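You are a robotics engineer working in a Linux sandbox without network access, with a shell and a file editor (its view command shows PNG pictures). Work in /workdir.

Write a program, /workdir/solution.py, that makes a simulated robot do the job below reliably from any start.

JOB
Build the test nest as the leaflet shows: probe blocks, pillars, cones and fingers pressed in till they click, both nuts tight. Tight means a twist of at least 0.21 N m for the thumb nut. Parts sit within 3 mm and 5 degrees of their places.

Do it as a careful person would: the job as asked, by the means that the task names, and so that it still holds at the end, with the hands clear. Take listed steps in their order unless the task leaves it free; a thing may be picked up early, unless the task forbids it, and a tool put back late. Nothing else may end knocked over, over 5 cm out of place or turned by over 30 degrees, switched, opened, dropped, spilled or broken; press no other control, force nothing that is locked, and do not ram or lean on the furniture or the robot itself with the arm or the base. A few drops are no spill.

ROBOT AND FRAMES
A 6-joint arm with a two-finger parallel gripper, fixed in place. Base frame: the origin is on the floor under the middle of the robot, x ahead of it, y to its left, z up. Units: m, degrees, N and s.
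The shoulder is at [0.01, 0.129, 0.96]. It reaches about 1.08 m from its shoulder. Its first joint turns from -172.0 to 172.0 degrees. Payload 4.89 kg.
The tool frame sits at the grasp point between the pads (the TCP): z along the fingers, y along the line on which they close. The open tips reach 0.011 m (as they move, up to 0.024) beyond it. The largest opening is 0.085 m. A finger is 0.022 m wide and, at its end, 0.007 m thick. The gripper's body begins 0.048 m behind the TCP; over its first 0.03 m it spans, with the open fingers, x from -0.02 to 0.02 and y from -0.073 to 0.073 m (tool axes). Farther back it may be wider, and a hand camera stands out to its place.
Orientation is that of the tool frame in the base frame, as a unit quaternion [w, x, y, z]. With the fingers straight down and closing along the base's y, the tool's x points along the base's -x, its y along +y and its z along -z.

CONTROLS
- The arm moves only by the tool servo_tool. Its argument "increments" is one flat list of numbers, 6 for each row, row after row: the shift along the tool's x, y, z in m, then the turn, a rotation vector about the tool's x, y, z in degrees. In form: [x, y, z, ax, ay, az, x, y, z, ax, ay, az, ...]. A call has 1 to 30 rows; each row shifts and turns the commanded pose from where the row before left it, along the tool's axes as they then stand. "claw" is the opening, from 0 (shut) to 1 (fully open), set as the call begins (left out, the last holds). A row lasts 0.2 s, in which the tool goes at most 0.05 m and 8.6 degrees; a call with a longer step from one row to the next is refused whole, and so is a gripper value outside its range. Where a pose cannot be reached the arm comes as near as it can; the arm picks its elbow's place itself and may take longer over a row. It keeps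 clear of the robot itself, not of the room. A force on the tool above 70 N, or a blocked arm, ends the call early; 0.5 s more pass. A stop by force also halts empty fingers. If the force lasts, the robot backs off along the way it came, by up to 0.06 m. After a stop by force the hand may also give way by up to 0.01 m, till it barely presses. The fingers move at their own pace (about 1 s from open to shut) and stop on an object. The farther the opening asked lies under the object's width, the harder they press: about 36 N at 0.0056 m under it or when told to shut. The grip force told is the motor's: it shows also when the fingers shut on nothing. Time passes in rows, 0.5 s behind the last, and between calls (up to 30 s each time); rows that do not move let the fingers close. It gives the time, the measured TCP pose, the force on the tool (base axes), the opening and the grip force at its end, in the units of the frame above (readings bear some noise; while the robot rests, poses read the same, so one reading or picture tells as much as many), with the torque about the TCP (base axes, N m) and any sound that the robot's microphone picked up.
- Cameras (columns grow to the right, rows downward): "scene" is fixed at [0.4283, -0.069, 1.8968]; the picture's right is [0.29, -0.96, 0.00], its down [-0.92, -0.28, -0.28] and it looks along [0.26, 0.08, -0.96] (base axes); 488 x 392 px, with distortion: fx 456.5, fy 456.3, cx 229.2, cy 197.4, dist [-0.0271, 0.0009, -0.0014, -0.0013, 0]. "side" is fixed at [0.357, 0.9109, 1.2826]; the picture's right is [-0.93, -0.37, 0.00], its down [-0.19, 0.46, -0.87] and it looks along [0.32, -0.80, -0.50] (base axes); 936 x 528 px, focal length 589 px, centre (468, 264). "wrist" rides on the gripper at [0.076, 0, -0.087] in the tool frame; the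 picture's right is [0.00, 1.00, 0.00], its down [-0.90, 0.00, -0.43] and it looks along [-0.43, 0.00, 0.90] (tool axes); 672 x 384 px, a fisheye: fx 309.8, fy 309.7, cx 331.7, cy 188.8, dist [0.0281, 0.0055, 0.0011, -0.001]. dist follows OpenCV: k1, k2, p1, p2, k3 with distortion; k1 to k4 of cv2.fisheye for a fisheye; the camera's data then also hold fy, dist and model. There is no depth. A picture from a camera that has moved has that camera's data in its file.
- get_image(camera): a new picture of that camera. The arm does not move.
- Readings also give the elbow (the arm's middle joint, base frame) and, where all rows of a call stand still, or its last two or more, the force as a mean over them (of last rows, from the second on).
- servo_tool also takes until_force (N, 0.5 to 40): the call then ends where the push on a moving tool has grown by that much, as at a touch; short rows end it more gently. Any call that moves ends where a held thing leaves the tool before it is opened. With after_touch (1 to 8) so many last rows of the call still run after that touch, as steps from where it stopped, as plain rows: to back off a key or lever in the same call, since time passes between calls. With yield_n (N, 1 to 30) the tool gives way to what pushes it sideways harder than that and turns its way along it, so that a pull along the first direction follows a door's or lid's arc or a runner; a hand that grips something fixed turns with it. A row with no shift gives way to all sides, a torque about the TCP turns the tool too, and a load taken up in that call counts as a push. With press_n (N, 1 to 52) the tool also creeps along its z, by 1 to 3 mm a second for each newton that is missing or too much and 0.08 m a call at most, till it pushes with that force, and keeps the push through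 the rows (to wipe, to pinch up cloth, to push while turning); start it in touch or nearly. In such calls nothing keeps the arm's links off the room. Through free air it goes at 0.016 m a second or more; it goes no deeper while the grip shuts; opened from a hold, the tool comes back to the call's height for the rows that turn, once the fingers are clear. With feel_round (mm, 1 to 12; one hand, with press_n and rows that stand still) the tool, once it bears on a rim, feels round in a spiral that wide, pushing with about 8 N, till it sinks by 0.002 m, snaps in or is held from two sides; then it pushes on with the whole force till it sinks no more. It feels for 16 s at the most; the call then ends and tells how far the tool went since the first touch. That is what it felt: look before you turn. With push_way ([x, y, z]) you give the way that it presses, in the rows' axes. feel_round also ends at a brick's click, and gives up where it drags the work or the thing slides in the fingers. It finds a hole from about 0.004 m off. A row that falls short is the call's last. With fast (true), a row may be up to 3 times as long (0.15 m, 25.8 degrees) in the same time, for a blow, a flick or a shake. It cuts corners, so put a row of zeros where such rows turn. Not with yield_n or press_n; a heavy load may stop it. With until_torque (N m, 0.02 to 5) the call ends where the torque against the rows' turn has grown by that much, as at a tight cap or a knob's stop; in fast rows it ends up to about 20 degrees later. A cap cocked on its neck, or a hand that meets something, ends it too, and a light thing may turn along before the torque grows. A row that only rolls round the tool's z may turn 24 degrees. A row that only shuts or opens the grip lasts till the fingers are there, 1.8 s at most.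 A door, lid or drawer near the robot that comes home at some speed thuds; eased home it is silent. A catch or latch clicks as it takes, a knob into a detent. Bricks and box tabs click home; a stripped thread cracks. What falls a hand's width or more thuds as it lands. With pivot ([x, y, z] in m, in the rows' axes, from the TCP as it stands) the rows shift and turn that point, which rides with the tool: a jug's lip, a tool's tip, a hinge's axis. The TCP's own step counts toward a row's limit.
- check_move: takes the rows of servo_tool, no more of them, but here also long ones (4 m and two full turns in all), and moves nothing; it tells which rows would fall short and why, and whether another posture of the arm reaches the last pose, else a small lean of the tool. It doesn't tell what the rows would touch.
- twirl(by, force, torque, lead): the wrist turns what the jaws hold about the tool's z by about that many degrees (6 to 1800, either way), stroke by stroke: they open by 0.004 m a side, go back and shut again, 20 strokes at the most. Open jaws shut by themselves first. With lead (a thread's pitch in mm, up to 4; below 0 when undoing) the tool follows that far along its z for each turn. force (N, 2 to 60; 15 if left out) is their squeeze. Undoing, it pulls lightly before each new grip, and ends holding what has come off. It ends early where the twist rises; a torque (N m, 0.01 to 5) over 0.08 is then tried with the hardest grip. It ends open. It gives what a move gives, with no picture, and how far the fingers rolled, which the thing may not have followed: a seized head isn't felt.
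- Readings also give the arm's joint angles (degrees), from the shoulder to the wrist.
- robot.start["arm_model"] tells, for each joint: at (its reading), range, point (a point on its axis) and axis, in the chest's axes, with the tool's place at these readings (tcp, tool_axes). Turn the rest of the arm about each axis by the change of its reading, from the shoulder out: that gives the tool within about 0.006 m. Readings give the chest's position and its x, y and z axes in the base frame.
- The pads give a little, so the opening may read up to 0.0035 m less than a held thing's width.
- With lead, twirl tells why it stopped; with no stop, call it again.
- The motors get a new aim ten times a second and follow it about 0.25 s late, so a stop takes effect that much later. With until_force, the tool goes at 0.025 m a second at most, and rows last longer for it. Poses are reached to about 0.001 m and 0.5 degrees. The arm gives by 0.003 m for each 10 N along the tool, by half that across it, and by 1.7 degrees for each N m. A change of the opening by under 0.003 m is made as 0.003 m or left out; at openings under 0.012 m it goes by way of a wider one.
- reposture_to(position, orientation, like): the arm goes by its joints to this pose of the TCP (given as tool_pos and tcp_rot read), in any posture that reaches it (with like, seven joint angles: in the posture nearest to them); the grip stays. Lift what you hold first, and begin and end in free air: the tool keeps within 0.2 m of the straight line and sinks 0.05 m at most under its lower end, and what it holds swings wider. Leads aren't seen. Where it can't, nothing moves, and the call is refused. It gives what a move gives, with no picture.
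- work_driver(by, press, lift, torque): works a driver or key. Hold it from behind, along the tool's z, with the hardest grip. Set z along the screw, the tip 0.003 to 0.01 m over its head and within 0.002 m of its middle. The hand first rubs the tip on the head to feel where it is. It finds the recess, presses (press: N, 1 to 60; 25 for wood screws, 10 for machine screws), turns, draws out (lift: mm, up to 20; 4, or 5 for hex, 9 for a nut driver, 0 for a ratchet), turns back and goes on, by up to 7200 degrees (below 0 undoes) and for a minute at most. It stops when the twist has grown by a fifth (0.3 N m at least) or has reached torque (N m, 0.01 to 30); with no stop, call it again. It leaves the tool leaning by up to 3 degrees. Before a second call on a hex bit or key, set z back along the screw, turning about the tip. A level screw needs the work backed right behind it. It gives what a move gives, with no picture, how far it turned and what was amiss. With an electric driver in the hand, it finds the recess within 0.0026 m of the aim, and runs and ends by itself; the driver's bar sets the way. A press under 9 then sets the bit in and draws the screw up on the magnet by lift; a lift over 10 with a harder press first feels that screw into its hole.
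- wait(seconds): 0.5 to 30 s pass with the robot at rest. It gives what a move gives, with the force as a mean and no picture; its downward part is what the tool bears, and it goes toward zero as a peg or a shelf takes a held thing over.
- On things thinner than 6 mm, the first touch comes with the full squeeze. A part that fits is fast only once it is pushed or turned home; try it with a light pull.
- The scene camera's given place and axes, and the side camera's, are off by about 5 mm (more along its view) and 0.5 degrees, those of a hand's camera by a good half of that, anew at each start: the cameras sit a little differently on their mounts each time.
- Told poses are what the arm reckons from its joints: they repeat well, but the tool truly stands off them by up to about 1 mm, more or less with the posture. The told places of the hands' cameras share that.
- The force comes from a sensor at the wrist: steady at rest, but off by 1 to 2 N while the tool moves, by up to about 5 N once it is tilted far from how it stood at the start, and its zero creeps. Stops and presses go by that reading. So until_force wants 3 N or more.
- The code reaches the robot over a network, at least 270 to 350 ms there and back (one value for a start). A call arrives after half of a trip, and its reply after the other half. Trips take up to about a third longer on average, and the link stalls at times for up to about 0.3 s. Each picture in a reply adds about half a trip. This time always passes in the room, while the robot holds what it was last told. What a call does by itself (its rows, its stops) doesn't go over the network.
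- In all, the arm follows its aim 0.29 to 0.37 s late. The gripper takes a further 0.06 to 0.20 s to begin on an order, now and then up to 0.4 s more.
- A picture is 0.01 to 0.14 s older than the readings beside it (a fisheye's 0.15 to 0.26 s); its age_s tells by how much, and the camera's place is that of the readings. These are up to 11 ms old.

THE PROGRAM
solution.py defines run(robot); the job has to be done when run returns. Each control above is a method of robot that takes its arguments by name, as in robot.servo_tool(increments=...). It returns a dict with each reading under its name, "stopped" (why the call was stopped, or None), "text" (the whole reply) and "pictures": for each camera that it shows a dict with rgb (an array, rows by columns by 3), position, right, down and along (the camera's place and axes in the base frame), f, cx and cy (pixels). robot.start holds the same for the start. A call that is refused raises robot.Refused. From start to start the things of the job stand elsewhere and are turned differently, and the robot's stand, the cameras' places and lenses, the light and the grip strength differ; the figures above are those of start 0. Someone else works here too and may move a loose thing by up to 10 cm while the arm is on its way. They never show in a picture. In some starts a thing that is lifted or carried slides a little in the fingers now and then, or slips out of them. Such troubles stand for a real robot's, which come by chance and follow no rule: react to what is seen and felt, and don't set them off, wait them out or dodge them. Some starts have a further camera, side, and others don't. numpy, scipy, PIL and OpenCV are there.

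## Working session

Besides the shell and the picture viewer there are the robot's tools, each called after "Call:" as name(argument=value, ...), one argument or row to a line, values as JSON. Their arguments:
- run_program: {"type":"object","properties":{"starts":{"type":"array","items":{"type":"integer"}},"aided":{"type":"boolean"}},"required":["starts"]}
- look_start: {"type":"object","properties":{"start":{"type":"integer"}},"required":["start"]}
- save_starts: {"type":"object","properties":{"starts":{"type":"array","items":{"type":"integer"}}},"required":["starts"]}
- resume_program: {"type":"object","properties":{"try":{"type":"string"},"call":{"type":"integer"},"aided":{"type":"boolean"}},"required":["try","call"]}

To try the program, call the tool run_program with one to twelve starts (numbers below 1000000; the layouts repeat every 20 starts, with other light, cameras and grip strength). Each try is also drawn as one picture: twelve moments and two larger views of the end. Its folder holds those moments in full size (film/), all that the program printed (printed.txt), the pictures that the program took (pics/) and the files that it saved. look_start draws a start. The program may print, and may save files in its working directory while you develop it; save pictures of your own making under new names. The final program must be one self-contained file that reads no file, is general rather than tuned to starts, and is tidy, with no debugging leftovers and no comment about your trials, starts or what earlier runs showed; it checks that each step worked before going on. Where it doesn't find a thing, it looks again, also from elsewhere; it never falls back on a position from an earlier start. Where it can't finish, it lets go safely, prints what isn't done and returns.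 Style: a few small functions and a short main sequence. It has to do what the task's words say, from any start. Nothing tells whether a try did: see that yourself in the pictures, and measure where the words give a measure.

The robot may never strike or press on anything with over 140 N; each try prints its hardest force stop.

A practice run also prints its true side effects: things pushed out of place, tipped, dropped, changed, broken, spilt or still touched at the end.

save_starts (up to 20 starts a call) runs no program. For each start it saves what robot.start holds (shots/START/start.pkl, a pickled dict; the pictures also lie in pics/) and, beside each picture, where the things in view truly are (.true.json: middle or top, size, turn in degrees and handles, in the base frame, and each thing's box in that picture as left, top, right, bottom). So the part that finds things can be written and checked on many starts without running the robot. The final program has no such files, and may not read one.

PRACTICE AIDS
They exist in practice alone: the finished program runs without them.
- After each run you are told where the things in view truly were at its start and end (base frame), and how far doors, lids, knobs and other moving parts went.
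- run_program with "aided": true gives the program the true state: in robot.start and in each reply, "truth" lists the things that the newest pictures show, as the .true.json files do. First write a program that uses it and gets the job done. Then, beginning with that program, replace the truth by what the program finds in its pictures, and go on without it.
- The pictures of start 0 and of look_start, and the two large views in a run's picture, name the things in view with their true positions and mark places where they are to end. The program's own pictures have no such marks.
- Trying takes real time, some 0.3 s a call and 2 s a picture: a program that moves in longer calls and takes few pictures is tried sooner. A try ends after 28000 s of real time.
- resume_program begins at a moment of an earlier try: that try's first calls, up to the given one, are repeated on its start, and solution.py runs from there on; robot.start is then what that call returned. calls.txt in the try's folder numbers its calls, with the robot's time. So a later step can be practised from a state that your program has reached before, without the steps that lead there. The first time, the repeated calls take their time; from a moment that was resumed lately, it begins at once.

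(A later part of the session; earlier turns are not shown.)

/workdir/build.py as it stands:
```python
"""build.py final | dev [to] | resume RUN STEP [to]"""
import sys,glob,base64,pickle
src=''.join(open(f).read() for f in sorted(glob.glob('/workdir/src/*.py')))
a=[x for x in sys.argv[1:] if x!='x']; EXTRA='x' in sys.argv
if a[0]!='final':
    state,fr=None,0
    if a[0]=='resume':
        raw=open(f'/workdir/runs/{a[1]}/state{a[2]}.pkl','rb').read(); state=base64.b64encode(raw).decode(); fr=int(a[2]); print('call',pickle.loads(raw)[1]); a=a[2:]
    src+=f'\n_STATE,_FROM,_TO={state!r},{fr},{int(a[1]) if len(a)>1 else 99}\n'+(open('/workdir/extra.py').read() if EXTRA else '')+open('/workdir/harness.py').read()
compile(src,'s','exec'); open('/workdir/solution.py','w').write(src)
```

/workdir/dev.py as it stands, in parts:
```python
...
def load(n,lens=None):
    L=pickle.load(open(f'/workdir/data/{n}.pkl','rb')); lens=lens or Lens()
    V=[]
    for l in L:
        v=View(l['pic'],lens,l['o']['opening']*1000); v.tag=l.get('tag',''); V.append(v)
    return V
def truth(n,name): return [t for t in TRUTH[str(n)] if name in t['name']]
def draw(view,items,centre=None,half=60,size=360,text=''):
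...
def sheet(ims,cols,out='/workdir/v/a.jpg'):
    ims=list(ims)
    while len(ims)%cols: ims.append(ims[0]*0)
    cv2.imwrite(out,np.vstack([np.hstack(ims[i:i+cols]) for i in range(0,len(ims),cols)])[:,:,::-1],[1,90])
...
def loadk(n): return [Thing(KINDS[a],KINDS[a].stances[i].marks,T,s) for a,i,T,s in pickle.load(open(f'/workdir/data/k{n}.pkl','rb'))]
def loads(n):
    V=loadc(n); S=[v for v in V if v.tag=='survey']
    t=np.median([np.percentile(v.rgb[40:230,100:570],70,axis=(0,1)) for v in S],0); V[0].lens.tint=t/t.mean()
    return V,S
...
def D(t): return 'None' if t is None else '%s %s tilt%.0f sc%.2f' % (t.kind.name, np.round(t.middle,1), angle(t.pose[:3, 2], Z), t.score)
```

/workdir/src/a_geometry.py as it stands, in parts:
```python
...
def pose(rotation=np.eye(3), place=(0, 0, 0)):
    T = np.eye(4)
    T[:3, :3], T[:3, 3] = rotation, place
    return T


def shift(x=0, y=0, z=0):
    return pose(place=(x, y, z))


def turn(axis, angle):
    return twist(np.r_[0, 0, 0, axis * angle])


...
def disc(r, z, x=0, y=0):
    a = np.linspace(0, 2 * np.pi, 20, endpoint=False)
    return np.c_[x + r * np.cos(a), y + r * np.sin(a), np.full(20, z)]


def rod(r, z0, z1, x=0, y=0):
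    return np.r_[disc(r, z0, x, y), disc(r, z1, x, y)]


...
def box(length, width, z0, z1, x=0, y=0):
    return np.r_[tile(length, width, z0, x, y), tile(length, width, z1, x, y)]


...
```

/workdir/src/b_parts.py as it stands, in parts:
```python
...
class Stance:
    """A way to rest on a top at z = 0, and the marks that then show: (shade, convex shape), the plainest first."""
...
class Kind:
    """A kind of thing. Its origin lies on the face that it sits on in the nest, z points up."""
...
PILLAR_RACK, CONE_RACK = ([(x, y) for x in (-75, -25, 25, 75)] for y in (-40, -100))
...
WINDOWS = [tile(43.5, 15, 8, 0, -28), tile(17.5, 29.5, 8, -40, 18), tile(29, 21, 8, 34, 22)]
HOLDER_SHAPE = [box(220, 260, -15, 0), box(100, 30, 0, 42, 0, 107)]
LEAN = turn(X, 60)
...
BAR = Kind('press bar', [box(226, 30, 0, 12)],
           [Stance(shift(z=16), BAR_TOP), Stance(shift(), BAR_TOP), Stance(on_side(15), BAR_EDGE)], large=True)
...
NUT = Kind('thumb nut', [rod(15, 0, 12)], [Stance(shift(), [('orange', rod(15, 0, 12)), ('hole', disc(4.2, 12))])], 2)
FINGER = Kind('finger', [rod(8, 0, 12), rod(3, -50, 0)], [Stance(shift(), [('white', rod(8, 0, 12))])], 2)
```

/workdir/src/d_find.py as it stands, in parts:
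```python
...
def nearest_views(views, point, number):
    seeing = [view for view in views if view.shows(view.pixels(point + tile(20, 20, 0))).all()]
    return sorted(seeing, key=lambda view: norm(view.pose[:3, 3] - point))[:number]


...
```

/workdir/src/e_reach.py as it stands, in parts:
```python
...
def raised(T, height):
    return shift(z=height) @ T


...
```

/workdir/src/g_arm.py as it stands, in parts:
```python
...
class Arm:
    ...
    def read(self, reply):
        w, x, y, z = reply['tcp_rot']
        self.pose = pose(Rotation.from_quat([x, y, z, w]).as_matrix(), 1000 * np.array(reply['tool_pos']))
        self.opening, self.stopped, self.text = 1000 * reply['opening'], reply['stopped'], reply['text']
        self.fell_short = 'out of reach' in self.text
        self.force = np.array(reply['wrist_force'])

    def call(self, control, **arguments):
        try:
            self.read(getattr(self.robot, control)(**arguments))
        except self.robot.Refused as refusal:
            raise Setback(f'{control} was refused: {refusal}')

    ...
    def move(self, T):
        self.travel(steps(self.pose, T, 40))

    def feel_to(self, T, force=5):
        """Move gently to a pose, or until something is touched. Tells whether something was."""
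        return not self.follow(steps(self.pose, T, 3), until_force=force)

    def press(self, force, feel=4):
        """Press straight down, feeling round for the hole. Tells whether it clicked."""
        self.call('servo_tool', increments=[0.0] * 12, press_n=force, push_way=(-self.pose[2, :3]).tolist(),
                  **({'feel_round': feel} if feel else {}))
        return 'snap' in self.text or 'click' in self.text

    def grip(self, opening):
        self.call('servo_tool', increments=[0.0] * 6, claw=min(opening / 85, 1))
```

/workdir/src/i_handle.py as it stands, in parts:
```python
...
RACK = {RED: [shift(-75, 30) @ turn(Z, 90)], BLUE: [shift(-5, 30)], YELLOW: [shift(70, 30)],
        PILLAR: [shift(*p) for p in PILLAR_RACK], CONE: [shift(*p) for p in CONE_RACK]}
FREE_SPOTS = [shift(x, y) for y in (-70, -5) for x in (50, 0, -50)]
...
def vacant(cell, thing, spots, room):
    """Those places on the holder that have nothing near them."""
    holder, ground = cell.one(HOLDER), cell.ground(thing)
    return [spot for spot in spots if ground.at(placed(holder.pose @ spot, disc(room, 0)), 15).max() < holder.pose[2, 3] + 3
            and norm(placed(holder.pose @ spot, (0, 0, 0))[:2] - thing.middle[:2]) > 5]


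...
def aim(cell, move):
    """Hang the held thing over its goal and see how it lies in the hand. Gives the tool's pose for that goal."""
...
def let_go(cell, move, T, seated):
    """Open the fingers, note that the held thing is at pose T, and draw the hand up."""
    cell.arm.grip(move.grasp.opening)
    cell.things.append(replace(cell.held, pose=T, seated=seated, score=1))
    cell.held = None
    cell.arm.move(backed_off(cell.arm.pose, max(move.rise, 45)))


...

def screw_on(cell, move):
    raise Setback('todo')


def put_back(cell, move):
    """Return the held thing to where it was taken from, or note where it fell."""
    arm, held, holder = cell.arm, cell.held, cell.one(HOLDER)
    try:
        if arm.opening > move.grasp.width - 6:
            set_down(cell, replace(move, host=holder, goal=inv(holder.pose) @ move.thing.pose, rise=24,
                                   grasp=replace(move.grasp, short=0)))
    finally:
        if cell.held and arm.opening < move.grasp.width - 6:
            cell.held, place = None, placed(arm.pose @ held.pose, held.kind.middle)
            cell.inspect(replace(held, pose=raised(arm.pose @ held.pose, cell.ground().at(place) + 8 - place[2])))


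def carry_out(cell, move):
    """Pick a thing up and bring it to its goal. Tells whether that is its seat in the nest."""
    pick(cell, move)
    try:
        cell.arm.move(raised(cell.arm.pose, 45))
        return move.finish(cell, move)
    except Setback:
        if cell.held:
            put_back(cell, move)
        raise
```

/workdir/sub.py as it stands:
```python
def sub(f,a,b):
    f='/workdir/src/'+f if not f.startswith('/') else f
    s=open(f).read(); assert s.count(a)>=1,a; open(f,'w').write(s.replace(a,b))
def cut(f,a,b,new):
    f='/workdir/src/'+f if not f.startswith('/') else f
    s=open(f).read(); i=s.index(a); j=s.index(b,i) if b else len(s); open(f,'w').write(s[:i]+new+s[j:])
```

View /workdir/start0/pics/000_side.png

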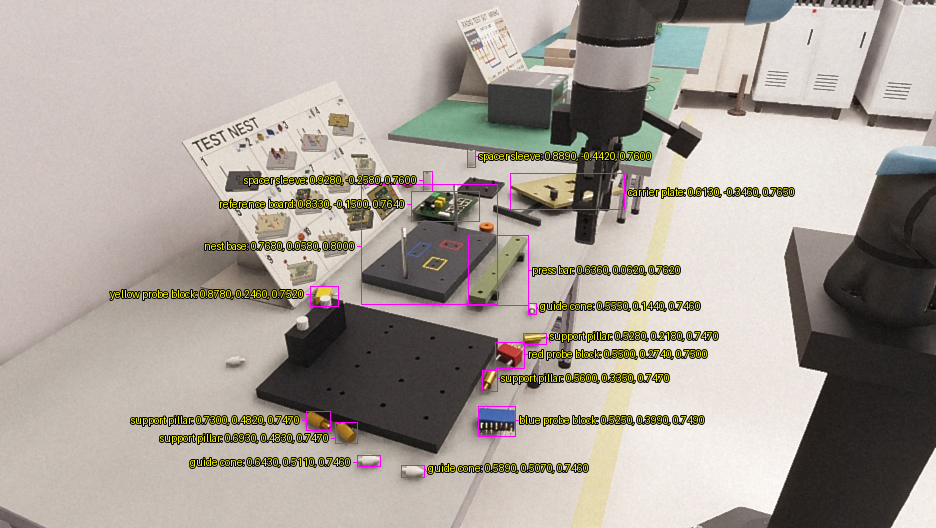

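```bash
cd /workdir; python lg.py 013_start34 16 19 -v | cut -c1-330 | head -70; python - <<'EOF'
import json
T=json.load(open('data/truth.json'))
for n in range(20):
    print(n,[(t['name'][:6],[round(x,3) for x in t['centre']],t.get('yaw'),t.get('tilt')) for t in T[str(n)] if 'bar' in t['name'] or 'nut' in t['name'] or 'sleeve' in t['name']])
EOF
```

```text
== 013_start34
STEP 16 thumb nut c550 t0 real0 cpu1
 - c551 t1201 n1 {claw: 0.0} p[777.8 46.2 903.8] F[0.0, -2.2, -0.2] M[0.34, -0.01, -0.01] o0.0 | HIT stopped far: 82 N | stops so far: 2
 - c552 t1205 n12 p[ 824.2 -359.2 815.5] F[0.2, 0.8, 1.5] M[0.0, 0.01, -0.02] o0.0 | 
 - c554 t1207 n5 p[ 756.2 -361.8 816.6] F[0.4, 0.2, 0.9] M[0.07, 0.05, -0.03] o0.0 | 
 inspect p2 thumb nut [ 793.1 -406.5 746.5] tilt4 yaw-2 sc0.91 -> thumb nut [ 792.9 -406.7 746.2] tilt0 yaw-3 sc0.91
 move thumb nut screw_on goal [-97.6 -0. 85. ] up1.0 w30 worth0.71 short0.0 spread5 pick tilt0 cam-0.0 slant0 at [ 792.9 -406.7 765.8]
 - c556 t1210 n1 {claw: (37.0)} p[ 756.2 -361.7 816.5] F[0.2, 0.0, 0.7] M[0.08, 0.02, -0.01] o36.6 | 
 - c557 t1213 n7 p[ 792.9 -406.6 798. ] F[-0.3, -1.1, 0.7] M[0.17, -0.04, 0.0] o36.6 
 - c558 t1216 n11 {until_force: 5} p[ 792.7 -406.6 766.1] F[0.8, -1.6, 0.9] M[0.26, 0.11, 0.0] o36.6 
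 - c559 t1218 n1 {claw: 0.0} p[ 792.7 -406.6 766.6] F[0.8, -2.3, 1.2] M[0.32, 0.04, 0.0] o29.6 | 
 - c560 t1219 n2 p[ 793.1 -406.6 810.4] F[1.1, -0.6, -0.5] M[0.1, 0.14, -0.02] o29.6 
 - c561 t1223 n13 p[776.9 -51.1 899.2] F[0.2, -1.8, 0.3] M[0.27, 0.01, 0.0] o29.6 
 aim p3 held [ 0.5 0.8 2.5 -0.2 0.1 -0. ] sc0.06>0.51 T [776.2 -51.2 872.4]
 - c563 t1224 n1 p[776. -51.3 889.7] F[0.2, -1.2, 0.3] M[0.19, 0.02, 0.0] o29.6 
 - c564 t1226 n5 {until_force: 4} p[775.4 -51. 879.6] F[-0.3, -1.4, 0.8] M[0.26, -0.03, 0.02] o29.6 r 5: TOUCH |
 - c566 t1279 n0 {by: 720, force: 20, torque: 0.35, lead: 1.25} p[776.4 -50.8 877.5] F[0.0, -2.0, -0.1] M[0.3, -0.02, -0.01] o44.4 | | fingers rolled: 720.0 | strokes: 6
 - c568 t1348 n0 {by: 1800, force: 20, torque: 0.35, lead: 1.25} p[775.8 -51.1 872.8] F[0.4, -1.0, -0.6] M[0.15, 0.04, 0.0] o44.8 | | fingers rolled: 1060.0 | strokes: 7
 - c570 t1350 n1 {claw: (37.0)} p[775.8 -51.1 872.8] F[0.4, -1.2, -0.6] M[0.18, 0.06, 0.0] o36.6 | 
 - c571 t1351 n2 p[775.5 -50.2 918.5] F[-0.4, -1.1, -0.3] M[0.17, -0.05, -0.02] o36.6 
STEP 17 thumb nut c571 t1351 real499 cpu3
 - c572 t1353 n1 {claw: 0.0} p[775.5 -50.3 918.4] F[-0.2, -0.9, -0.3] M[0.15, -0.03, -0.02] o0.0 | 
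 - c573 t1356 n8 p[ 873.2 -131. 816.1] F[0.0, -0.3, 0.1] M[0.05, 0.0, 0.01] o0.0 | 
 - c575 t1358 n4 p[ 898.5 -195. 816.3] F[0.0, -0.1, 0.3] M[0.02, 0.0, 0.01] o0.0 | 
 inspect p8 thumb nut [ 929.4 -146.2 747.5] tilt4 yaw-0 sc0.89 -> thumb nut [ 929.3 -146.8 746.4] tilt0 yaw1 sc0.92
 move thumb nut screw_on goal [97.6 0. 85. ] up1.0 w30 worth0.71 short0.0 spread5 pick tilt0 cam-0.0 slant0 at [ 929.3 -146.8 766. ]
 - c577 t1361 n1 {claw: (37.0)} p[ 898.5 -195. 816.3] F[0.2, -0.1, 0.1] M[0.02, 0.03, 0.0] o36.6 | 
 - c578 t1368 n26 p[ 928.9 -146.4 798.4] F[0.4, -1.4, -0.2] M[0.21, 0.04, -0.01] o36.6 
 - c579 t1371 n11 {until_force: 5} p[ 929.2 -146.5 765.9] F[0.2, -0.7, 1.0] M[0.12, 0.02, 0.0] o36.6 
 - c580 t1372 n1 {claw: 0.0} p[ 929.2 -146.4 766. ] F[-0.1, -0.8, 1.1] M[0.15, -0.02, 0.01] o29.6 | 
 - c581 t1374 n2 p[ 929. -146.3 810.7] F[0.5, -0.8, -0.1] M[0.13, 0.06, -0.01] o29.6 
 - c582 t1377 n10 p[780.5 144. 899.3] F[-0.2, -2.0, 0.0] M[0.29, -0.05, 0.0] o29.6 
 aim p9 held [ 0.2 0. 2.3 -0. 0.1 -0. ] sc0.14>0.44 T [780.5 143.9 871.6]
 - c584 t1379 n1 p[780.6 143.8 888.7] F[1.1, -1.1, -0.3] M[0.17, 0.14, 0.01] o29.6 
 - c585 t1381 n5 {until_force: 4} p[780.3 144.3 884.4] F[-0.3, -0.1, -0.2] M[0.22, 0.02, -0.01] o29.6 r 4: TOUCH |
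 - c587 t1388 n2 {press_n: 8, feel_round: 4} p[780.4 145. 878.3] F[-0.5, -1.3, 1.4] M[0.15, 0.09, -0.1] o29.2 r 2: SANK | went: [0.0004, 0.0004, -0.0005] | | r 2: SANK
 - c588 t1390 n9 {press_n: 6} p[780.2 145.1 877.8] F[0.0, -0.2, 4.7] M[0.05, 0.17, 0.02] o28.9 
 - c589 t1393 n9 {press_n: 6} p[780.4 145.2 877.2] F[-0.6, -1.7, 4.3] M[0.23, 0.01, 0.04] o28.1 
 - c590 t1455 n0 {by: 720, force: 20, torque: 0.35, lead: 1.25} p[780.6 145.2 875.7] F[0.4, -1.1, 0.3] M[0.19, 0.06, 0.0] o41.4 | | fingers rolled: 720.0 | strokes: 6
 - c592 t1523 n0 {by: 1800, force: 20, torque: 0.35, lead: 1.25} p[780.1 145.1 872. ] F[0.0, -0.4, 0.2] M[0.06, -0.02, 0.0] o41.4 | | fingers rolled: 1060.0 | strokes: 7
 - c594 t1525 n1 {claw: (37.0)} p[780.1 145.1 872. ] F[-0.4, -0.4, 0.5] M[0.07, -0.06, 0.0] o36.6 | 
 - c595 t1526 n2 p[778.8 146. 917.5] F[-0.1, -1.6, 0.1] M[0.23, -0.01, -0.01] o36.6 
STEP 18 finger c595 t1526 real1045 cpu6
 - c596 t1528 n1 {claw: 0.0} p[778.9 145.9 917.4] F[-0.3, -1.5, -0.1] M[0.22, -0.06, -0.01] o0.0 | 
 - c597 t1529 n1 {claw: 0.0} p[778.9 145.9 917.3] F[-0.3, -1.4, -0.3] M[0.22, -0.05, -0.01] o0.0 | 
 - c598 t1532 n7 p[755.6 368.6 881.4] F[0.6, -1.5, -0.2] M[0.21, 0.07, 0.06] o0.0 | 
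 - c600 t1534 n4 p[813.1 329. 882. ] F[-0.2, -1.3, -0.3] M[0.19, -0.04, 0.03] o0.0 | 
 inspect p14 finger [810.2 387. 812.6] tilt6 yaw0 sc0.87 -> finger [810.9 387. 809.7] tilt0 yaw-0 sc0.95
 - c602 t1540 n21 p[766.1 386.4 875.3] F[-1.2, 1.9, 1.0] M[-0.1, -0.02, -0.22] o0.0 | 
 - c604 t1542 n1 {claw: 28.0} p[766.2 386.3 875.3] F[-1.5, 2.2, 0.7] M[-0.12, -0.07, -0.26] o28.1 | 
 - c605 t1546 n14 p[810.3 387.6 869.8] F[0.7, -0.8, 0.2] M[0.12, 0.11, 0.0] o28.1 
 - c606 t1550 n14 {until_force: 5} p[810.2 387.9 829.7] F[-0.7, -1.3, 1.5] M[0.19, -0.05, 0.01] o28.1 
 - c607 t1552 n1 {claw: 0.0} p[810.6 387.4 830.4] F[0.0, -2.5, 4.6] M[0.16, 0.05, 0.0] o14.8 | 
 - c609 t1553 n1 p[811. 387.6 849.2] F[-1.4, -0.4, 0.5] M[0.11, 0.04, -0.01] o14.8 
 - c611 t1555 n1 p[810.4 387.8 868.9] F[-0.4, -0.6, -0.2] M[0.1, -0.05, -0.01] o14.8 
 - c613 t1557 n1 p[810.4 387.8 889.3] F[0.4, -0.8, 0.0] M[0.12, 0.05, -0.02] o14.8 
 - c615 t1558 n1 p[810.5 387.8 909. ] F[-0.1, -1.3, 0.8] M[0.19, -0.02, -0.01] o14.8 
END step 18 t1558 real1095 cpu7 end
0 [('spacer', [0.889, -0.442, 0.76], -172.0, 0), ('spacer', [0.928, -0.258, 0.76], -155.0, 0), ('press ', [0.636, 0.062, 0.762], -90.0, 0)]
1 [('spacer', [0.819, -0.232, 0.76], -13.0, 0), ('spacer', [0.769, 0.048, 0.76], -58.0, 0), ('press ', [0.495, 0.125, 0.762], -94.0, 0)]
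2 [('spacer', [0.72, -0.485, 0.76], 144.0, 0), ('spacer', [0.889, -0.437, 0.76], 92.0, 0), ('press ', [0.56, -0.007, 0.746], 90.0, 0)]
3 [('spacer', [0.897, -0.318, 0.76], 63.0, 0), ('spacer', [0.899, -0.269, 0.76], -70.0, 0), ('press ', [0.614, 0.103, 0.762], -95.0, 0)]
4 [('spacer', [0.538, -0.511, 0.76], 139.0, 0), ('spacer', [0.637, -0.544, 0.76], 143.0, 0), ('press ', [0.5, -0.07, 0.762], -90.0, 0)]
5 [('spacer', [0.85, -0.295, 0.76], -93.0, 0), ('spacer', [0.907, -0.356, 0.76], 152.0, 0), ('press ', [0.539, 0.039, 0.755], -90.0, 5)]
6 [('spacer', [0.607, -0.047, 0.76], -130.0, 0), ('spacer', [0.732, -0.071, 0.76], 151.0, 0), ('press ', [0.484, 0.088, 0.762], -85.0, 0)]
7 [('spacer', [0.837, -0.512, 0.76], 8.0, 0), ('spacer', [0.778, -0.372, 0.749], -93.0, 90), ('press ', [0.5, -0.02, 0.762], -90.0, 0)]
8 [('spacer', [0.542, -0.353, 0.76], 3.0, 0), ('spacer', [0.65, -0.239, 0.76], -71.0, 0), ('press ', [0.443, 0.17, 0.762], -75.0, 0)]
9 [('spacer', [0.691, -0.483, 0.76], 151.0, 0), ('spacer', [0.93, -0.444, 0.76], -176.0, 0), ('press ', [0.546, 0.008, 0.758], -94.0, 6)]
10 [('spacer', [0.451, -0.016, 0.76], 95.0, 0), ('spacer', [0.854, -0.184, 0.76], 170.0, 0), ('press ', [0.45, 0.13, 0.762], -90.0, 0)]
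11 [('spacer', [0.896, -0.598, 0.76], 129.0, 0), ('spacer', [0.794, -0.525, 0.76], 53.0, 0), ('press ', [0.674, -0.076, 0.762], 92.0, 0)]
12 [('spacer', [0.73, -0.378, 0.76], 148.0, 0), ('spacer', [0.557, -0.083, 0.76], 104.0, 0), ('press ', [0.546, 0.098, 0.762], -91.0, 0)]
13 [('spacer', [0.792, -0.42, 0.768], 155.0, 0), ('spacer', [0.497, -0.271, 0.76], 106.0, 0), ('press ', [0.535, -0.098, 0.761], -99.0, 28)]
14 [('spacer', [0.66, -0.37, 0.76], 31.0, 0), ('spacer', [0.923, -0.274, 0.76], 93.0, 0), ('press ', [0.636, 0.053, 0.762], -99.0, 0)]
15 [('spacer', [0.869, -0.161, 0.76], 0.0, 0), ('spacer', [0.819, -0.371, 0.76], -42.0, 0), ('press ', [0.443, 0.113, 0.746], -93.0, 0)]
16 [('spacer', [0.863, -0.187, 0.76], -75.0, 0), ('spacer', [0.885, -0.137, 0.76], -148.0, 0), ('press ', [0.5, 0.13, 0.762], -90.0, 0)]
17 [('spacer', [0.779, -0.366, 0.76], -88.0, 0), ('spacer', [0.991, -0.29, 0.76], -48.0, 0), ('press ', [0.646, 0.006, 0.762], -83.0, 0)]
18 [('spacer', [0.902, -0.268, 0.76], 5.0, 0), ('spacer', [0.553, -0.371, 0.76], 103.0, 0), ('press ', [0.408, 0.042, 0.755], 92.0, 90)]
19 [('spacer', [0.794, -0.397, 0.76], -67.0, 0), ('spacer', [0.579, -0.459, 0.76], -157.0, 0), ('press ', [0.407, -0.105, 0.746], -90.0, 0)]
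```

```bash
cd /workdir; python an.py 011; python an.py 012; python an.py 010; python - <<'EOF'
import json
T=json.load(open('data/truth.json'))
print([t['name'] for t in T['0']]); print(T['0'][0])
EOF
ls runs/012_start34 | grep -v '\.pkl'; cat runs/013_start34/printed.txt | tail -5
```

```text
== 011_start21 0/p32 held [-1.6 -0.   0.7  0.  -5.7 -0. ] sc0.68 host [-0. -0.  0. -0. -0. -0.] sc0.78; 0/p32 c88 noclick [-0.0001, -0.0031, -0.0037]; 0/p33 c93 noclick [0.0009, -0.0028, -0.0037]; 0/p34 c98 noclick [-0.0001, -0.0026, -0.0033]; 0/p34 >> the red block did not click; 0/p34 >> Traceback (most recent call last):; 0/p34 >> <run_path>.Setback: the red block did not click; END step 0 t252 real324 cpu41 Setback('the red block did not click') moves2
== 011_start22 0/p29 held [-0.  -0.   0.8 -0.   4.3  0. ] sc0.82 host [ 0.  0.  0. -0.  0. -0.] sc0.91; 0/p32 held [ 0.5  0.   1.6 -0.  -4.3  0. ] sc0.66 host [ 0.  0.  0. -0.  0.  0.] sc0.84; 0/p32 c86 noclick [0.0007, 0.0009, -0.0059]; 0/p33 c91 noclick [0.0005, 0.0015, -0.0045]; 0/p34 c96 noclick [0.0014, 0.0008, -0.0046]; 0/p34 >> the red block did not click; 0/p34 >> Traceback (most recent call last):; 0/p34 >> <run_path>.Setback: the red block did not click; END step 0 t241 real322 cpu48 Setback('the red block did not click') moves2
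== 011_start25 0/p29 held [-1.3 -0.   0.8 -0.  -6.1  0. ] sc0.68 host [ 0.  0.  0.  0. -0. -0.] sc0.83; 0/p29 c69 noclick [-0.0007, 0.0015, -0.0042]; 0/p30 c74 noclick [0.0003, 0.0031, -0.0034]; 0/p31 c79 noclick [-0.0008, 0.0024, -0.0036]; 0/p31 >> the red block did not click; 0/p31 >> Traceback (most recent call last):; 0/p31 >> <run_path>.Setback: the red block did not click; END step 0 t198 real289 cpu39 Setback('the red block did not click') moves1
== 011_start34 0/p29 held [ 0.5 -0.   1.1  0.1  5.5 -0.1] sc0.59 host [ 0.  0.  0.  0. -0. -0.] sc0.76; 0/p29 c69 out of reach; 0/p29 c71 out of reach; 0/p31 moved51 red block [720.8 481.8 753.4] tilt111 yaw95 sc0.79; 0/p35 c107 out of reach; 0/p37 lost  red block [734.9 434.2 765.5] tilt0 yaw0 sc1.00; 0/p37 >> no red block can be taken; 0/p37 >> no red block can be taken; 0/p37 >> no red block can be taken; 0/p37 >> Traceback (most recent call last):; 0/p37 >> <run_path>.Setback: gave up; END step 0 t257 real317 cpu45 Setback('gave up') moves3
== 011_start36 1/p35 held [-1.8 -0.2  0.3  0.1  4.6 -0.1] sc0.86 host [ 0.  0.  0.  0. -0.  0.] sc0.95; 2/p44 held [-1.3  0.   0.8 -0.1 -6.1  0.1] sc0.62 host [0. 0. 0. 0. 0. 0.] sc0.88; 2/p44 c157 noclick [0.0023, -0.0011, -0.0036]; 2/p45 c162 noclick [0.0026, -0.0011, -0.0035]; 2/p46 c167 noclick [0.0024, -0.0007, -0.0037]; 2/p46 >> the blue block did not click; 2/p46 >> Traceback (most recent call last):; 2/p46 >> <run_path>.Setback: the blue block did not click; END step 2 t376 real419 cpu40 Setback('the blue block did not click') moves6
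== 011_start37 0/p32 c88 noclick [-0.0013, -0.0045, -0.0041]; 1/p36 held [-0.9 -0.   0.5  0.  -4.1 -0. ] sc0.61 host [ 0.  0.  0.  0.  0. -0.] sc0.77; 2/p47 c176 left the tool; 2/p47 >> the arm was stopped on its way: stopped in row 14: the held thing left the tool; the commanded pose is now the; 2/p47 >> Traceback (most recent call last):; 2/p47 >> <run_path>.Setback: the arm was stopped on its way: stopped in row 14: the held thing left the tool; the comma; END step 2 t387 real455 cpu51 Setback('the arm was stopped on its way: stopped in row 14: the held thing left the tool; the commanded pose is now the measured one') moves7
== 012_start21 6/p74 held [-1.2  2.9 -0.   0.  -0.  -0.1] sc0.07>0.76; 12/p113 held [ 0.3 -1.4 -5.1 -0.   0.  -0. ] sc0.35>0.43; 14/p116 c547 left the tool; 14/p116 >> the arm was stopped on its way: stopped in row 4: the held thing left the tool; the commanded pose is now the ; 15/p119 c567 left the tool; 15/p119 >> the arm was stopped on its way: stopped in row 3: the held thing left the tool; the commanded pose is now the ; END step 16 t1299 real1829 cpu82 end moves32
== 012_start25 2/p43 c146 left the tool; 2/p45 moved99 blue block [696.  276.3 776. ] tilt0 yaw91 sc0.92; 2/p45 >> the arm was stopped on its way: stopped in row 4: the held thing left the tool; the commanded pose is now the ; 2/p48 c165 noclick [-0.0004, -0.0008, -0.0027]; 4/p64 c251 noclick ; 4/p64 c251 left the tool; 4/p66 moved62 pillar [833.9 -70.9 752.5] tilt0 yaw-0 sc0.84; 4/p66 >> the pillar has slipped out; 4/p69 c272 noclick [-0.0002, -0.0011, -0.0008]; 4/p70 c277 noclick [-0.0001, 0.0016, -0.0008]; 4/p71 c282 noclick [-0.0009, -0.0007, -0.0005]; 4/p72 >> the pillar did not click; 4/p75 c303 noclick [-0.0008, -0.0012, -0.0005]; 4/p76 c308 noclick [-0.0006, -0.0013, -0.0006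]; 4/p77 c313 noclick [-0.0001, 0.0014, -0.0004]; 4/p78 >> the pillar did not click; 4/p81 c334 noclick [-0.0002, -0.0009, -0.0003]; 4/p82 c339 noclick [-0.0005, 0.001, -0.0003]; 4/p83 c344 noclick [0.0, 0.0009, -0.0003]; 4/p84 >> the pillar did not click; 4/p87 c365 noclick [-0.0005, -0.0002, -0.0006]; 4/p88 c370 noclick [-0.0002, 0.0015, -0.0006]; 4/p89 c375 noclick [-0.0001, 0.0009, -0.0005]; 4/p90 >> the pillar did not click; 4/p93 c396 noclick [-0.0012, -0.001, -0.0005]; 4/p94 c401 noclick [-0.0005, -0.0001, -0.0005]; 4/p95 c406 noclick [-0.0006, 0.0008, -0.0005]; 4/p96 >> the pillar did not click; 4/p99 c427 noclick [-0.0001, 0.0014, -0.0003]; 4/p100 c432 noclick [-0.0005, -0.0008, -0.0006]; END step 4 t1121 real1689 cpu62 Setback('gave up') moves18
== 012_start34 3/p44 c150 blocked (forearm on something outside); 3/p44 c151 blocked (forearm on something outside); 6/p64 c261 left the tool; 6/p66 moved50 pillar [847.6 222.  746.8] tilt90 yaw-69 sc0.80; 6/p66 >> the arm was stopped on its way: stopped in row 7: the held thing left the tool; the commanded pose is now the ; 9/p90 c394 noclick [-0.0038, 0.0015, -0.002]; 9/p91 held [-0.3 -1.3 -2.9 -0.   0.   0. ] sc0.11>0.43; 15/p115 c534 left the tool; 15/p115 >> the arm was stopped on its way: stopped in row 3: the held thing left the tool; the commanded pose is now the ; END step 16 t1199 real1716 cpu78 end moves30
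== 012_start36 1/p35 c103 leant on something, up to 52 N; 1/p35 c104 leant on something, up to 9 N; 8/p80 held [ 0.   3.   0.2  0.1 -0.   0. ] sc0.13>0.32; 14/p113 c538 left the tool; 14/p113 >> the arm was stopped on its way: stopped in row 3: the held thing left the tool; the commanded pose is now the ; 15/p116 c558 left the tool; 15/p116 >> the arm was stopped on its way: stopped in row 3: the held thing left the tool; the commanded pose is now the ; END step 16 t1277 real1727 cpu73 end moves31
== 010_start21 S/p0 >> Traceback (most recent call last):; S/p0 >> <run_path>.Setback: the base, the holder and the leaflet were not all found; END step -1 t61 real81 cpu23 Setback('the base, the holder and the leaflet were not all found') moves0
== 010_start34 S/p0 >> Traceback (most recent call last):; S/p0 >> <run_path>.Setback: the base, the holder and the leaflet were not all found; END step -1 t56 real81 cpu27 Setback('the base, the holder and the leaflet were not all found') moves0
== 010_start36 0/p29 >> Traceback (most recent call last):; 0/p29 >> TypeError: unsupported operand type(s) for -: 'float' and 'NoneType'; END step 0 t169 real165 cpu41 TypeError("unsupported operand type(s) for -: 'float' and 'NoneType'") moves1
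['nest base', 'carrier plate', 'reference board', 'spacer sleeve', 'spacer sleeve', 'press bar', 'red probe block', 'blue probe block', 'yellow probe block', 'support pillar', 'support pillar', 'support pillar', 'support pillar', 'guide cone', 'guide cone', 'guide cone']
{'name': 'nest base', 'centre': [0.768, 0.058, 0.8], 'size': [0.23, 0.16, 0.119], 'yaw': 87.0, 'tilt': 0, 'foot_top_z': [0.74, 0.859]}
calls.txt
film
film.png
out.txt
pics
printed.txt
solution.py
step 18 end
```

```bash
cd /workdir; grep -n -B5 -A3 "c547 \|c567 " runs/012_start21/out.txt | cut -c1-260; grep -B7 -A2 "c103 " runs/012_start36/out.txt | cut -c1-300
```

```text
556-   - c543 t1211 n1 {'until_force': 5} p[647.7  13.1 836.2] F[0.6, 0.4, 2.5] M[-0.08, 0.04, 0.03] o18.2  
557-   - c544 t1212 n1 {'claw': np.float64(27.0)} p[647.8  13.2 835.1] F[-0.1, 0.0, 0.3] M[-0.03, 0.0, 0.03] o27.7  mean force: [0.16, 0.13, 1.04]
558-   . c545 t1214 n2  p[647.3  13.2 880.4] F[0.0, 0.3, 0.1] M[-0.07, 0.03, 0.0] o27.7  
559-STEP 14 sleeve c545 t1214 real1607 cpu79
560-   - c546 t1215 n1 {'claw': 0.0} p[648.1  13.5 880.7] F[2.6, 0.9, -0.3] M[-0.07, -0.05, 0.03] o7.2  mean force: [1.76, 0.6, -0.34]
561:   - c547 t1217 n11  p[699.7 -55.  888.9] F[-0.3, 0.4, -0.2] M[-0.1, -0.03, 0.02] o0.0 stopped in row 4: the held thing left the tool; the commanded pose is now the measured one stopped in row 4: the held thing left the tool; the commanded pose is now the 
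562-the arm was stopped on its way: stopped in row 4: the held thing left the tool; the commanded pose is now the measured one
563-   - c548 t1219 n1 {'claw': 0.0} p[699.7 -54.9 888.9] F[0.3, 0.1, 0.0] M[-0.06, 0.05, 0.02] o0.0  mean force: [0.26, 0.41, 0.0]
564-   - c549 t1222 n8  p[ 771.3 -266.8  827.5] F[0.7, 0.7, 0.4] M[-0.14, 0.11, 0.04] o0.0  mean force: [0.87, 0.15, 0.6]
--
578-   - c563 t1252 n1 {'until_force': 5} p[640.8 206.7 836.7] F[-0.1, 0.1, 2.7] M[-0.04, 0.08, 0.01] o18.2  
579-   - c564 t1253 n1 {'claw': np.float64(27.0)} p[640.6 206.8 835.8] F[0.3, -0.2, 0.5] M[0.01, 0.07, 0.02] o27.7  mean force: [0.17, 0.0, 1.09]
580-   . c565 t1255 n2  p[640.8 206.7 880.8] F[-0.6, 0.0, -0.6] M[-0.04, -0.06, 0.01] o27.7  
581-STEP 15 press bar c565 t1255 real1700 cpu81
582-   - c566 t1257 n1 {'claw': 0.0} p[640.9 206.7 880.6] F[-0.6, -0.1, -0.9] M[0.08, -0.07, -0.01] o7.6  mean force: [-0.36, 0.02, -0.58]
583:   - c567 t1258 n8  p[610.1 156.9 901. ] F[-0.2, -0.1, 0.3] M[-0.04, -0.01, 0.01] o0.0 stopped in row 3: the held thing left the tool; the commanded pose is now the measured one stopped in row 3: the held thing left the tool; the commanded pose is now the 
584-the arm was stopped on its way: stopped in row 3: the held thing left the tool; the commanded pose is now the measured one
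585-   - c568 t1260 n1 {'claw': 0.0} p[610.2 156.9 900.9] F[0.0, 0.4, -0.1] M[-0.1, 0.02, 0.03] o0.0  mean force: [0.05, 0.17, 0.01]
586-   - c569 t1262 n5  p[527.   69.5 895.4] F[0.3, -0.5, -0.7] M[0.02, 0.1, -0.01] o0.0  mean force: [-0.53, -0.74, -0.64]
   - c96 t206 n11 {'until_force': 5} p[769.3 289.1 777.3] F[0.7, -1.9, -1.6] M[0.34, 0.07, 0.07] o38.7  
   - c97 t208 n1 {'claw': 0.0} p[769.3 289.  777.6] F[0.6, -1.8, -0.9] M[0.31, 0.05, 0.06] o32.1  mean force: [0.63, -1.77, -1.16]
   . c98 t209 n2  p[769.5 289.6 822.7] F[0.9, -1.7, -2.0] M[0.31, 0.1, 0.07] o32.1  
   . c99 t216 n26  p[607.4 340.3 798.1] F[0.7, 2.0, -3.3] M[-0.15, -0.28, -0.22] o32.1  
  aim p35 held [ 0.2  1.3 -0.2  0.1 -0.   0. ] sc0.47>0.85 T [607.2 340.9 775. ]
   . c101 t218 n1  p[607.3 340.3 789.7] F[0.4, 2.1, -3.6] M[-0.16, -0.34, -0.23] o32.1  
   - c102 t219 n5 {'until_force': 4} p[607.3 340.2 784.4] F[0.2, 1.4, -3.5] M[-0.17, -0.35, -0.25] o32.1 stopped in row 4: the force on the tool changed by as much as was asked; the commanded pose now lies on the row's line, as far along as the tool got stopped in row 4: the force on the tool change
   - c103 t222 n2 {'press_n': 10, 'feel_round': 4} p[607.  339.8 776.7] F[1.4, 1.6, -4.0] M[-0.13, -0.38, -0.18] o32.1 stopped in row 2: it sank and bears again, or is held from two sides; the commanded pose is now the measured one mean force: [0.47, 0.11, 1.74] | the tool went since the first touch
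   - c104 t223 n1 {'claw': np.float64(39.0)} p[606.9 339.9 776.7] F[0.4, 2.0, -3.4] M[-0.15, -0.35, -0.22] o38.7  mean force: [0.58, 1.8, -3.47] | the forearm leant on something, up to 9 N | hardest press of base, trunk or arm so far: 50 N
   - c105 t225 n2  p[607.  339.8 821.5] F[0.5, 2.1, -3.8] M[-0.15, -0.38, -0.24] o38.7  hardest press of base, trunk or arm so far: 50 N
```

```bash
cd /workdir; cat > e1.py <<'EOF'
from sub import *
sub('b_parts.py',"box(100, 30, 0, 42, 0, 107)]","box(100, 30, 0, 52, 0, 105.5)]")
cut('b_parts.py',"FINGER = Kind(",None,"""FINGER_SHAPE = [rod(7.5, 0, 13), np.r_[rod(2.8, -42, 0), disc(1, -49.5)]]
FINGER = Kind('finger', FINGER_SHAPE, [Stance(shift(), [('white', FINGER_SHAPE[0])]),
                                       Stance(shift(z=7.4) @ turn(X, 82.5), [('white', solid) for solid in FINGER_SHAPE])], 2, pegs=(0,))
""")
sub('g_arm.py',"increments=[0.0] * 6, claw","increments=[0.0] * 18, claw")
sub('i_handle.py',"CONE: [shift(*p) for p in CONE_RACK]}","CONE: [shift(*p) for p in CONE_RACK],\n        FINGER: [shift(x, 105.5, 52) for x in (-28, 28)]}")
sub('i_handle.py',"< holder.pose[2, 3] + 3\n","< (holder.pose @ spot)[2, 3] + 3\n")
sub('i_handle.py',"cell.arm.move(raised(cell.arm.pose, 45))\n        return move.finish","cell.arm.move(raised(cell.arm.pose, max(45, move.thing.kind.peg_length + 10)))\n        return move.finish")
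cut('i_handle.py',"def screw_on(","def put_back","""def screw_on(cell, move):
    arm = cell.arm
    T = aim(cell, move)
    arm.move(raised(T, move.rise - 10))
    arm.feel_to(raised(T, 5), 4)
    if arm.pose[2, 3] - T[2, 3] > 9:
        arm.press(8)
    for _ in range(4):
        arm.call('twirl', by=1800, force=20, torque=0.3, lead=1.25)
        if arm.stopped or arm.text.count('\\n') > TWIRL_LINES:
            break
    let_go(cell, move, move.host.pose @ move.goal, True)
    return True


""".replace("if arm.stopped or arm.text.count('\\n') > TWIRL_LINES:","if arm.stopped or 'N m' in arm.text.split('fingers rolled')[-1]:"))
EOF
python e1.py; python build.py resume 012_start34 16; grep -n "twirl" -A3 runs/013_start34/calls.txt | head
```

```text
call 550
566:566 1279.2 s twirl
567-567 1279.5 s get_image
568:568 1347.8 s twirl
569-569 1348.2 s get_image
570-570 1349.8 s servo_tool
571-571 1351.1 s servo_tool
--
590:590 1455.2 s twirl
591-591 1455.5 s get_image
592:592 1522.8 s twirl
```

Call:
resume_program(
  try="012_start34",
  call=550,
)

```text
start 34: the program ran to its end; ended at 1714 s after 71 calls; force stops 0; side effects: none; picture: runs/014_start34/film.png
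truly, at the start (base frame, m): nest base middle [0.778, 0.047, 0.8], turned 89.0 degrees; carrier plate middle [0.629, -0.224, 0.771], turned -86.0 degrees; reference board middle [0.792, -0.199, 0.763], turned 178.0 degrees; spacer sleeve middle [0.66, -0.369, 0.76], turned 31.0 degrees; spacer sleeve middle [0.923, -0.274, 0.76], turned 93.0 degrees; press bar middle [0.636, 0.053, 0.762], turned -99.0 degrees; red probe block middle [0.55, 0.218, 0.75], turned 61.0 degrees; blue probe block middle [0.541, 0.134, 0.749], turned -36.0 degrees; yellow probe block middle [0.735, 0.29, 0.767], turned -90.0 degrees; support pillar middle [0.564, 0.47, 0.747], turned 27.0 degrees; support pillar middle [0.648, 0.535, 0.747], turned 135.0 degrees; support pillar middle [0.762, 0.226, 0.747], turned -79.0 degrees; support pillar middle [0.891, 0.179, 0.747], turned -63.0 degrees; guide cone middle [0.548, 0.37, 0.746], turned -64.0 degrees; guide cone middle [0.621, 0.189, 0.746], turned 179.0 degrees; guide cone middle [0.68, 0.201, 0.746], turned 70.0 degrees
truly, at the end (base frame, m): nest base middle [0.778, 0.047, 0.8], turned 89.0 degrees; carrier plate middle [0.779, 0.047, 0.801], turned 89.0 degrees; reference board middle [0.779, 0.046, 0.802], turned 89.0 degrees; spacer sleeve middle [0.776, -0.051, 0.813], turned 80.0 degrees; spacer sleeve middle [0.78, 0.145, 0.814], turned -177.0 degrees; press bar middle [0.778, 0.047, 0.839], turned -91.0 degrees; support pillar middle [0.722, 0.126, 0.769], turned 152.0 degrees; support pillar middle [0.718, -0.03, 0.769], turned -159.0 degrees; support pillar middle [0.834, -0.032, 0.769], turned 167.0 degrees; guide cone middle [0.841, 0.085, 0.8], turned -52.0 degrees; guide cone middle [0.81, 0.115, 0.8], turned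 -168.0 degrees; guide cone middle [0.716, 0.008, 0.8], turned -81.0 degrees; guide cone middle [0.747, -0.022, 0.8], turned -160.0 degrees; thumb nut middle [0.78, 0.145, 0.853], turned 78.0 degrees; thumb nut middle [0.776, -0.051, 0.853], turned 84.0 degrees; push finger middle [0.778, 0.012, 0.828], turned -121.0 degrees
step 19 end
```

```bash
cd /workdir; python lg.py 014_start34 16 19 | cut -c1-330 | head -70
```

```text
== 014_start34
STEP 16 thumb nut c550 t0 real0 cpu0
 - c551 t1201 n3 {claw: 0.0} p[777.8 46.2 903.8] F[0.1, -2.1, -0.5] o0.0 | HIT stopped far: 82 N | stops so far: 2
 inspect p2 thumb nut [ 793.1 -406.5 746.5] tilt4 yaw-2 sc0.91 -> thumb nut [ 792.9 -406.7 746.2] tilt0 yaw-1 sc0.91
 move thumb nut screw_on goal [-97.6 -0. 85. ] up1.0 w30 worth0.71 short0.0 spread5 pick tilt0 cam0.0 slant0 at [ 792.9 -406.7 765.8]
 - c559 t1218 n3 {claw: 0.0} p[ 793.4 -406.7 765.2] F[0.2, -1.1, 0.6] o29.2 | 
 aim p3 held [ 0.3 1. 2.3 -0.2 0. 0. ] sc0.04>0.45 T [776.3 -51.5 871. ]
 - c564 t1227 n5 {until_force: 4} p[776.4 -51.1 883.3] F[-0.4, -1.0, 1.1] o29.2 r 4: TOUCH |
 - c565 t1233 n2 {press_n: 8, feel_round: 4} p[776.8 -51. 878.1] F[-1.1, -2.4, 0.7] o28.5 r 2: SANK | went: [0.0009, 0.0, -0.0002] | | r 2: SANK
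 - c566 t1299 n0 {by: 1800, force: 20, torque: 0.3, lead: 1.25} p[776.5 -50.6 875.7] F[0.3, -1.9, 0.4] o42.9 | | fingers rolled: 1060.0 | strokes: 7
 - c567 t1365 n0 {by: 1800, force: 20, torque: 0.3, lead: 1.25} p[776.3 -50.8 874. ] F[0.3, -1.8, 0.5] o42.2 | | fingers rolled: 900.0 | strokes: 6
 - c568 t1425 n0 {by: 1800, force: 20, torque: 0.3, lead: 1.25} p[776.2 -50.9 872.6] F[0.2, -2.1, 0.0] o42.2 the twist at the wrist rose to the torque asked for | | fingers rolled: 341.0 | strokes: 6 | stopped: the twist at the wrist rose to the torque asked f
STEP 17 thumb nut c570 t1428 real608 cpu2
 inspect p5 thumb nut [ 929.4 -146.2 747.5] tilt4 yaw-0 sc0.89 -> thumb nut [ 929.4 -146.6 746.5] tilt0 yaw1 sc0.92
 move thumb nut screw_on goal [97.6 0. 85. ] up1.0 w30 worth0.71 short0.0 spread5 pick tilt0 cam-0.0 slant0 at [ 929.4 -146.6 766. ]
 - c579 t1451 n3 {claw: 0.0} p[ 929.4 -146. 766.3] F[0.0, -0.9, 1.3] o27.8 | 
 aim p6 held [ 0.8 0.2 1.7 -0. 0.1 -0. ] sc0.09>0.50 T [780.5 143.9 871.8]
 - c584 t1459 n5 {until_force: 4} p[780.4 145. 879.6] F[0.5, 2.3, 1.0] o27.8 r 5: TOUCH |
 - c585 t1525 n0 {by: 1800, force: 20, torque: 0.3, lead: 1.25} p[780.4 145. 876.9] F[0.4, -1.7, 0.7] o42.2 | | fingers rolled: 1060.0 | strokes: 7
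 - c586 t1590 n0 {by: 1800, force: 20, torque: 0.3, lead: 1.25} p[780.2 144.5 873.7] F[-0.1, -1.2, 0.4] o42.2 | | fingers rolled: 900.0 | strokes: 6
 - c587 t1628 n0 {by: 1800, force: 20, torque: 0.3, lead: 1.25} p[779.5 145.3 873.7] F[1.0, -1.3, -0.1] o42.2 the twist at the wrist rose to the torque asked for | | fingers rolled: 266.0 | strokes: 4 | stopped: the twist at the wrist rose to the torque asked 
STEP 18 finger c589 t1631 real1238 cpu5
 inspect p8 finger [810.2 386.9 813.1] tilt6 yaw0 sc0.87 -> finger [811. 386.8 813.1] tilt0 yaw0 sc0.94
 move finger press_in goal [-35. 0. 12.] up1.0 w15 worth0.79 short0.0 spread5 pick tilt0 cam-0.0 slant0 at [811. 386.8 832.9]
 - c598 t1650 n3 {claw: 0.0} p[810.1 386.8 833. ] F[-0.3, 0.0, 1.3] o14.4 | 
 aim p9 held [ 0. 0. 0. 0. -0. 0.] sc0.12>0.12 T [776.7 11.6 872.4]
 - c603 t1668 n2 {press_n: 25, feel_round: 4} p[777.5 13. 871.7] F[-0.3, -1.2, 1.9] o14.4 r 2: SANK | went: [0.0006, 0.0011, -0.0019] | heard: snap | | r 2: SANK
STEP 19 finger c605 t1672 real1311 cpu6
 inspect p11 finger [810.6 331.6 813.3] tilt0 yaw-0 sc0.90 -> finger [810.3 330.9 813. ] tilt0 yaw0 sc0.94
 move finger press_in goal [35. 0. 12.] up1.0 w15 worth0.79 short0.0 spread5 pick tilt0 cam0.0 slant0 at [810.3 330.9 832.7]
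 - c614 t1693 n3 {claw: 0.0} p[810.5 330.7 832. ] F[1.0, -1.8, 0.9] o14.4 | 
 aim p12 held [ 0.2 0.5 2. 0. -0. -0. ] sc0.10>0.17 T [778.9 81.1 871.5]
 - c619 t1711 n2 {press_n: 25, feel_round: 4} p[778.6 82. 870.8] F[0.7, -1.3, 0.0] o14.4 r 2: SANK | went: [0.0002, 0.0005, -0.0017] | heard: snap | | r 2: SANK
END step 19 t1714 real1406 cpu8 end
```

View /workdir/runs/014_start34/film.png

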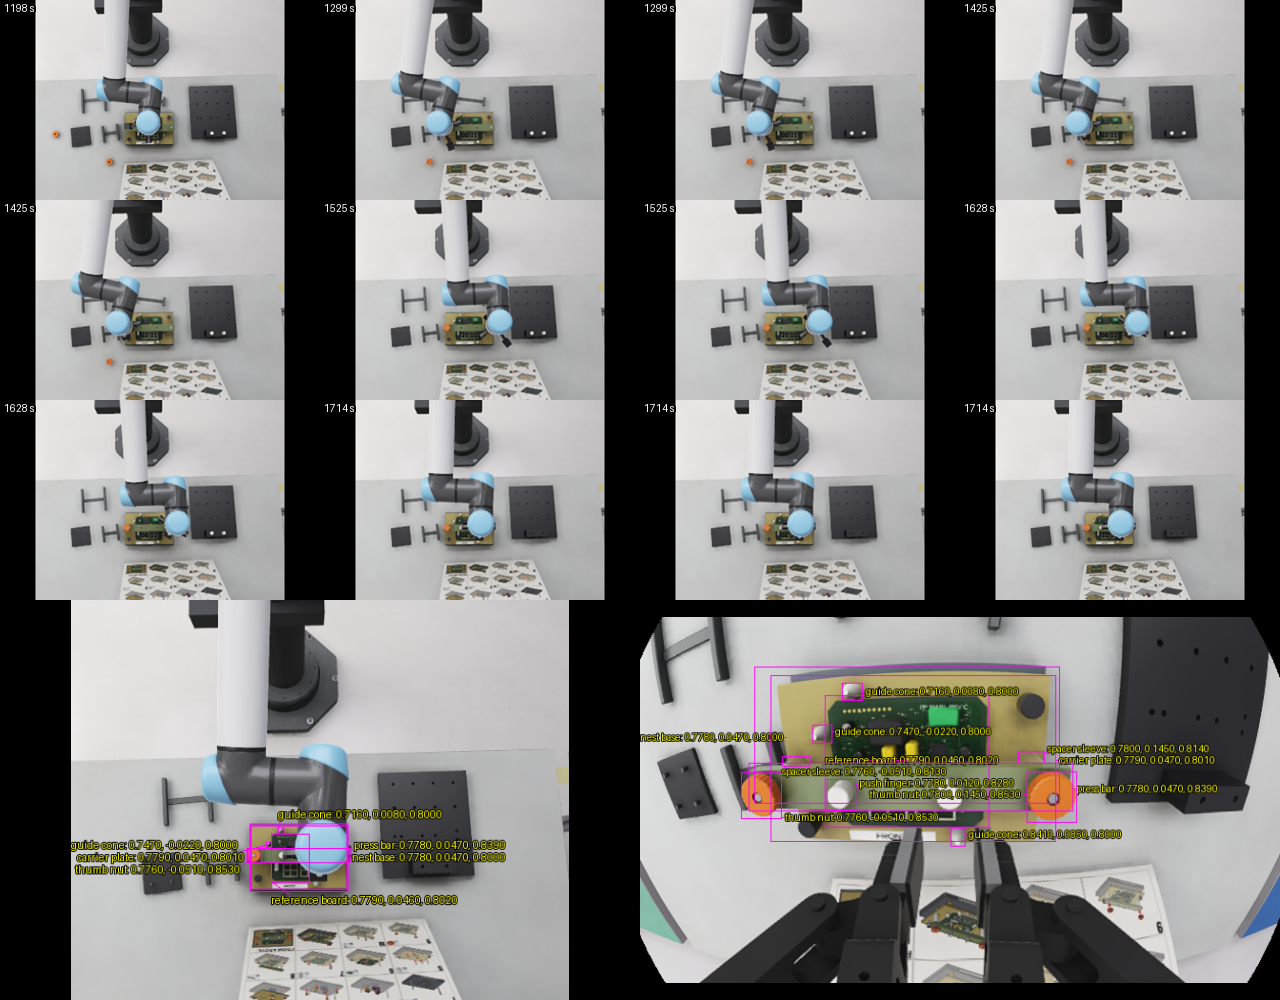

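```bash
cd /workdir; cat > t23.py <<'EOF'
exec(open('dev.py').read())
ims=[]
for n in map(int,sys.argv[1:]):
    V,S=loads(n); K=loadk(n+100); c=1000*np.array(truth(n,'bar')[0]['centre'])
    v=nearest_views(S,c,1)[0]
    B=[t for t in K if t.kind is BAR]
    print(n,[D(t) for t in B])
    ims.append(draw(v,[(t.marks,t.pose) for t in B],c,150,450,str(n)))
sheet(ims,4)
EOF
python t23.py 2 5 9 11 13 15 18 19
```

```text
2 ['press bar [560.7  -6.7 744.9] tilt0 sc0.85']
5 ['press bar [540.2  39.1 754.5] tilt4 sc0.90']
9 ['press bar [546.5   9.2 757.3] tilt7 sc0.81']
11 ['press bar [665.7 705.7 735.2] tilt68 sc0.67']
13 ['press bar [610.7 704.6 734.2] tilt67 sc0.68']
15 ['press bar [443.6 114.3 745. ] tilt0 sc0.85']
18 ['press bar [408.1  41.4 754.9] tilt90 sc0.68']
19 ['press bar [507.8 700.9 749.9] tilt118 sc0.64']
```

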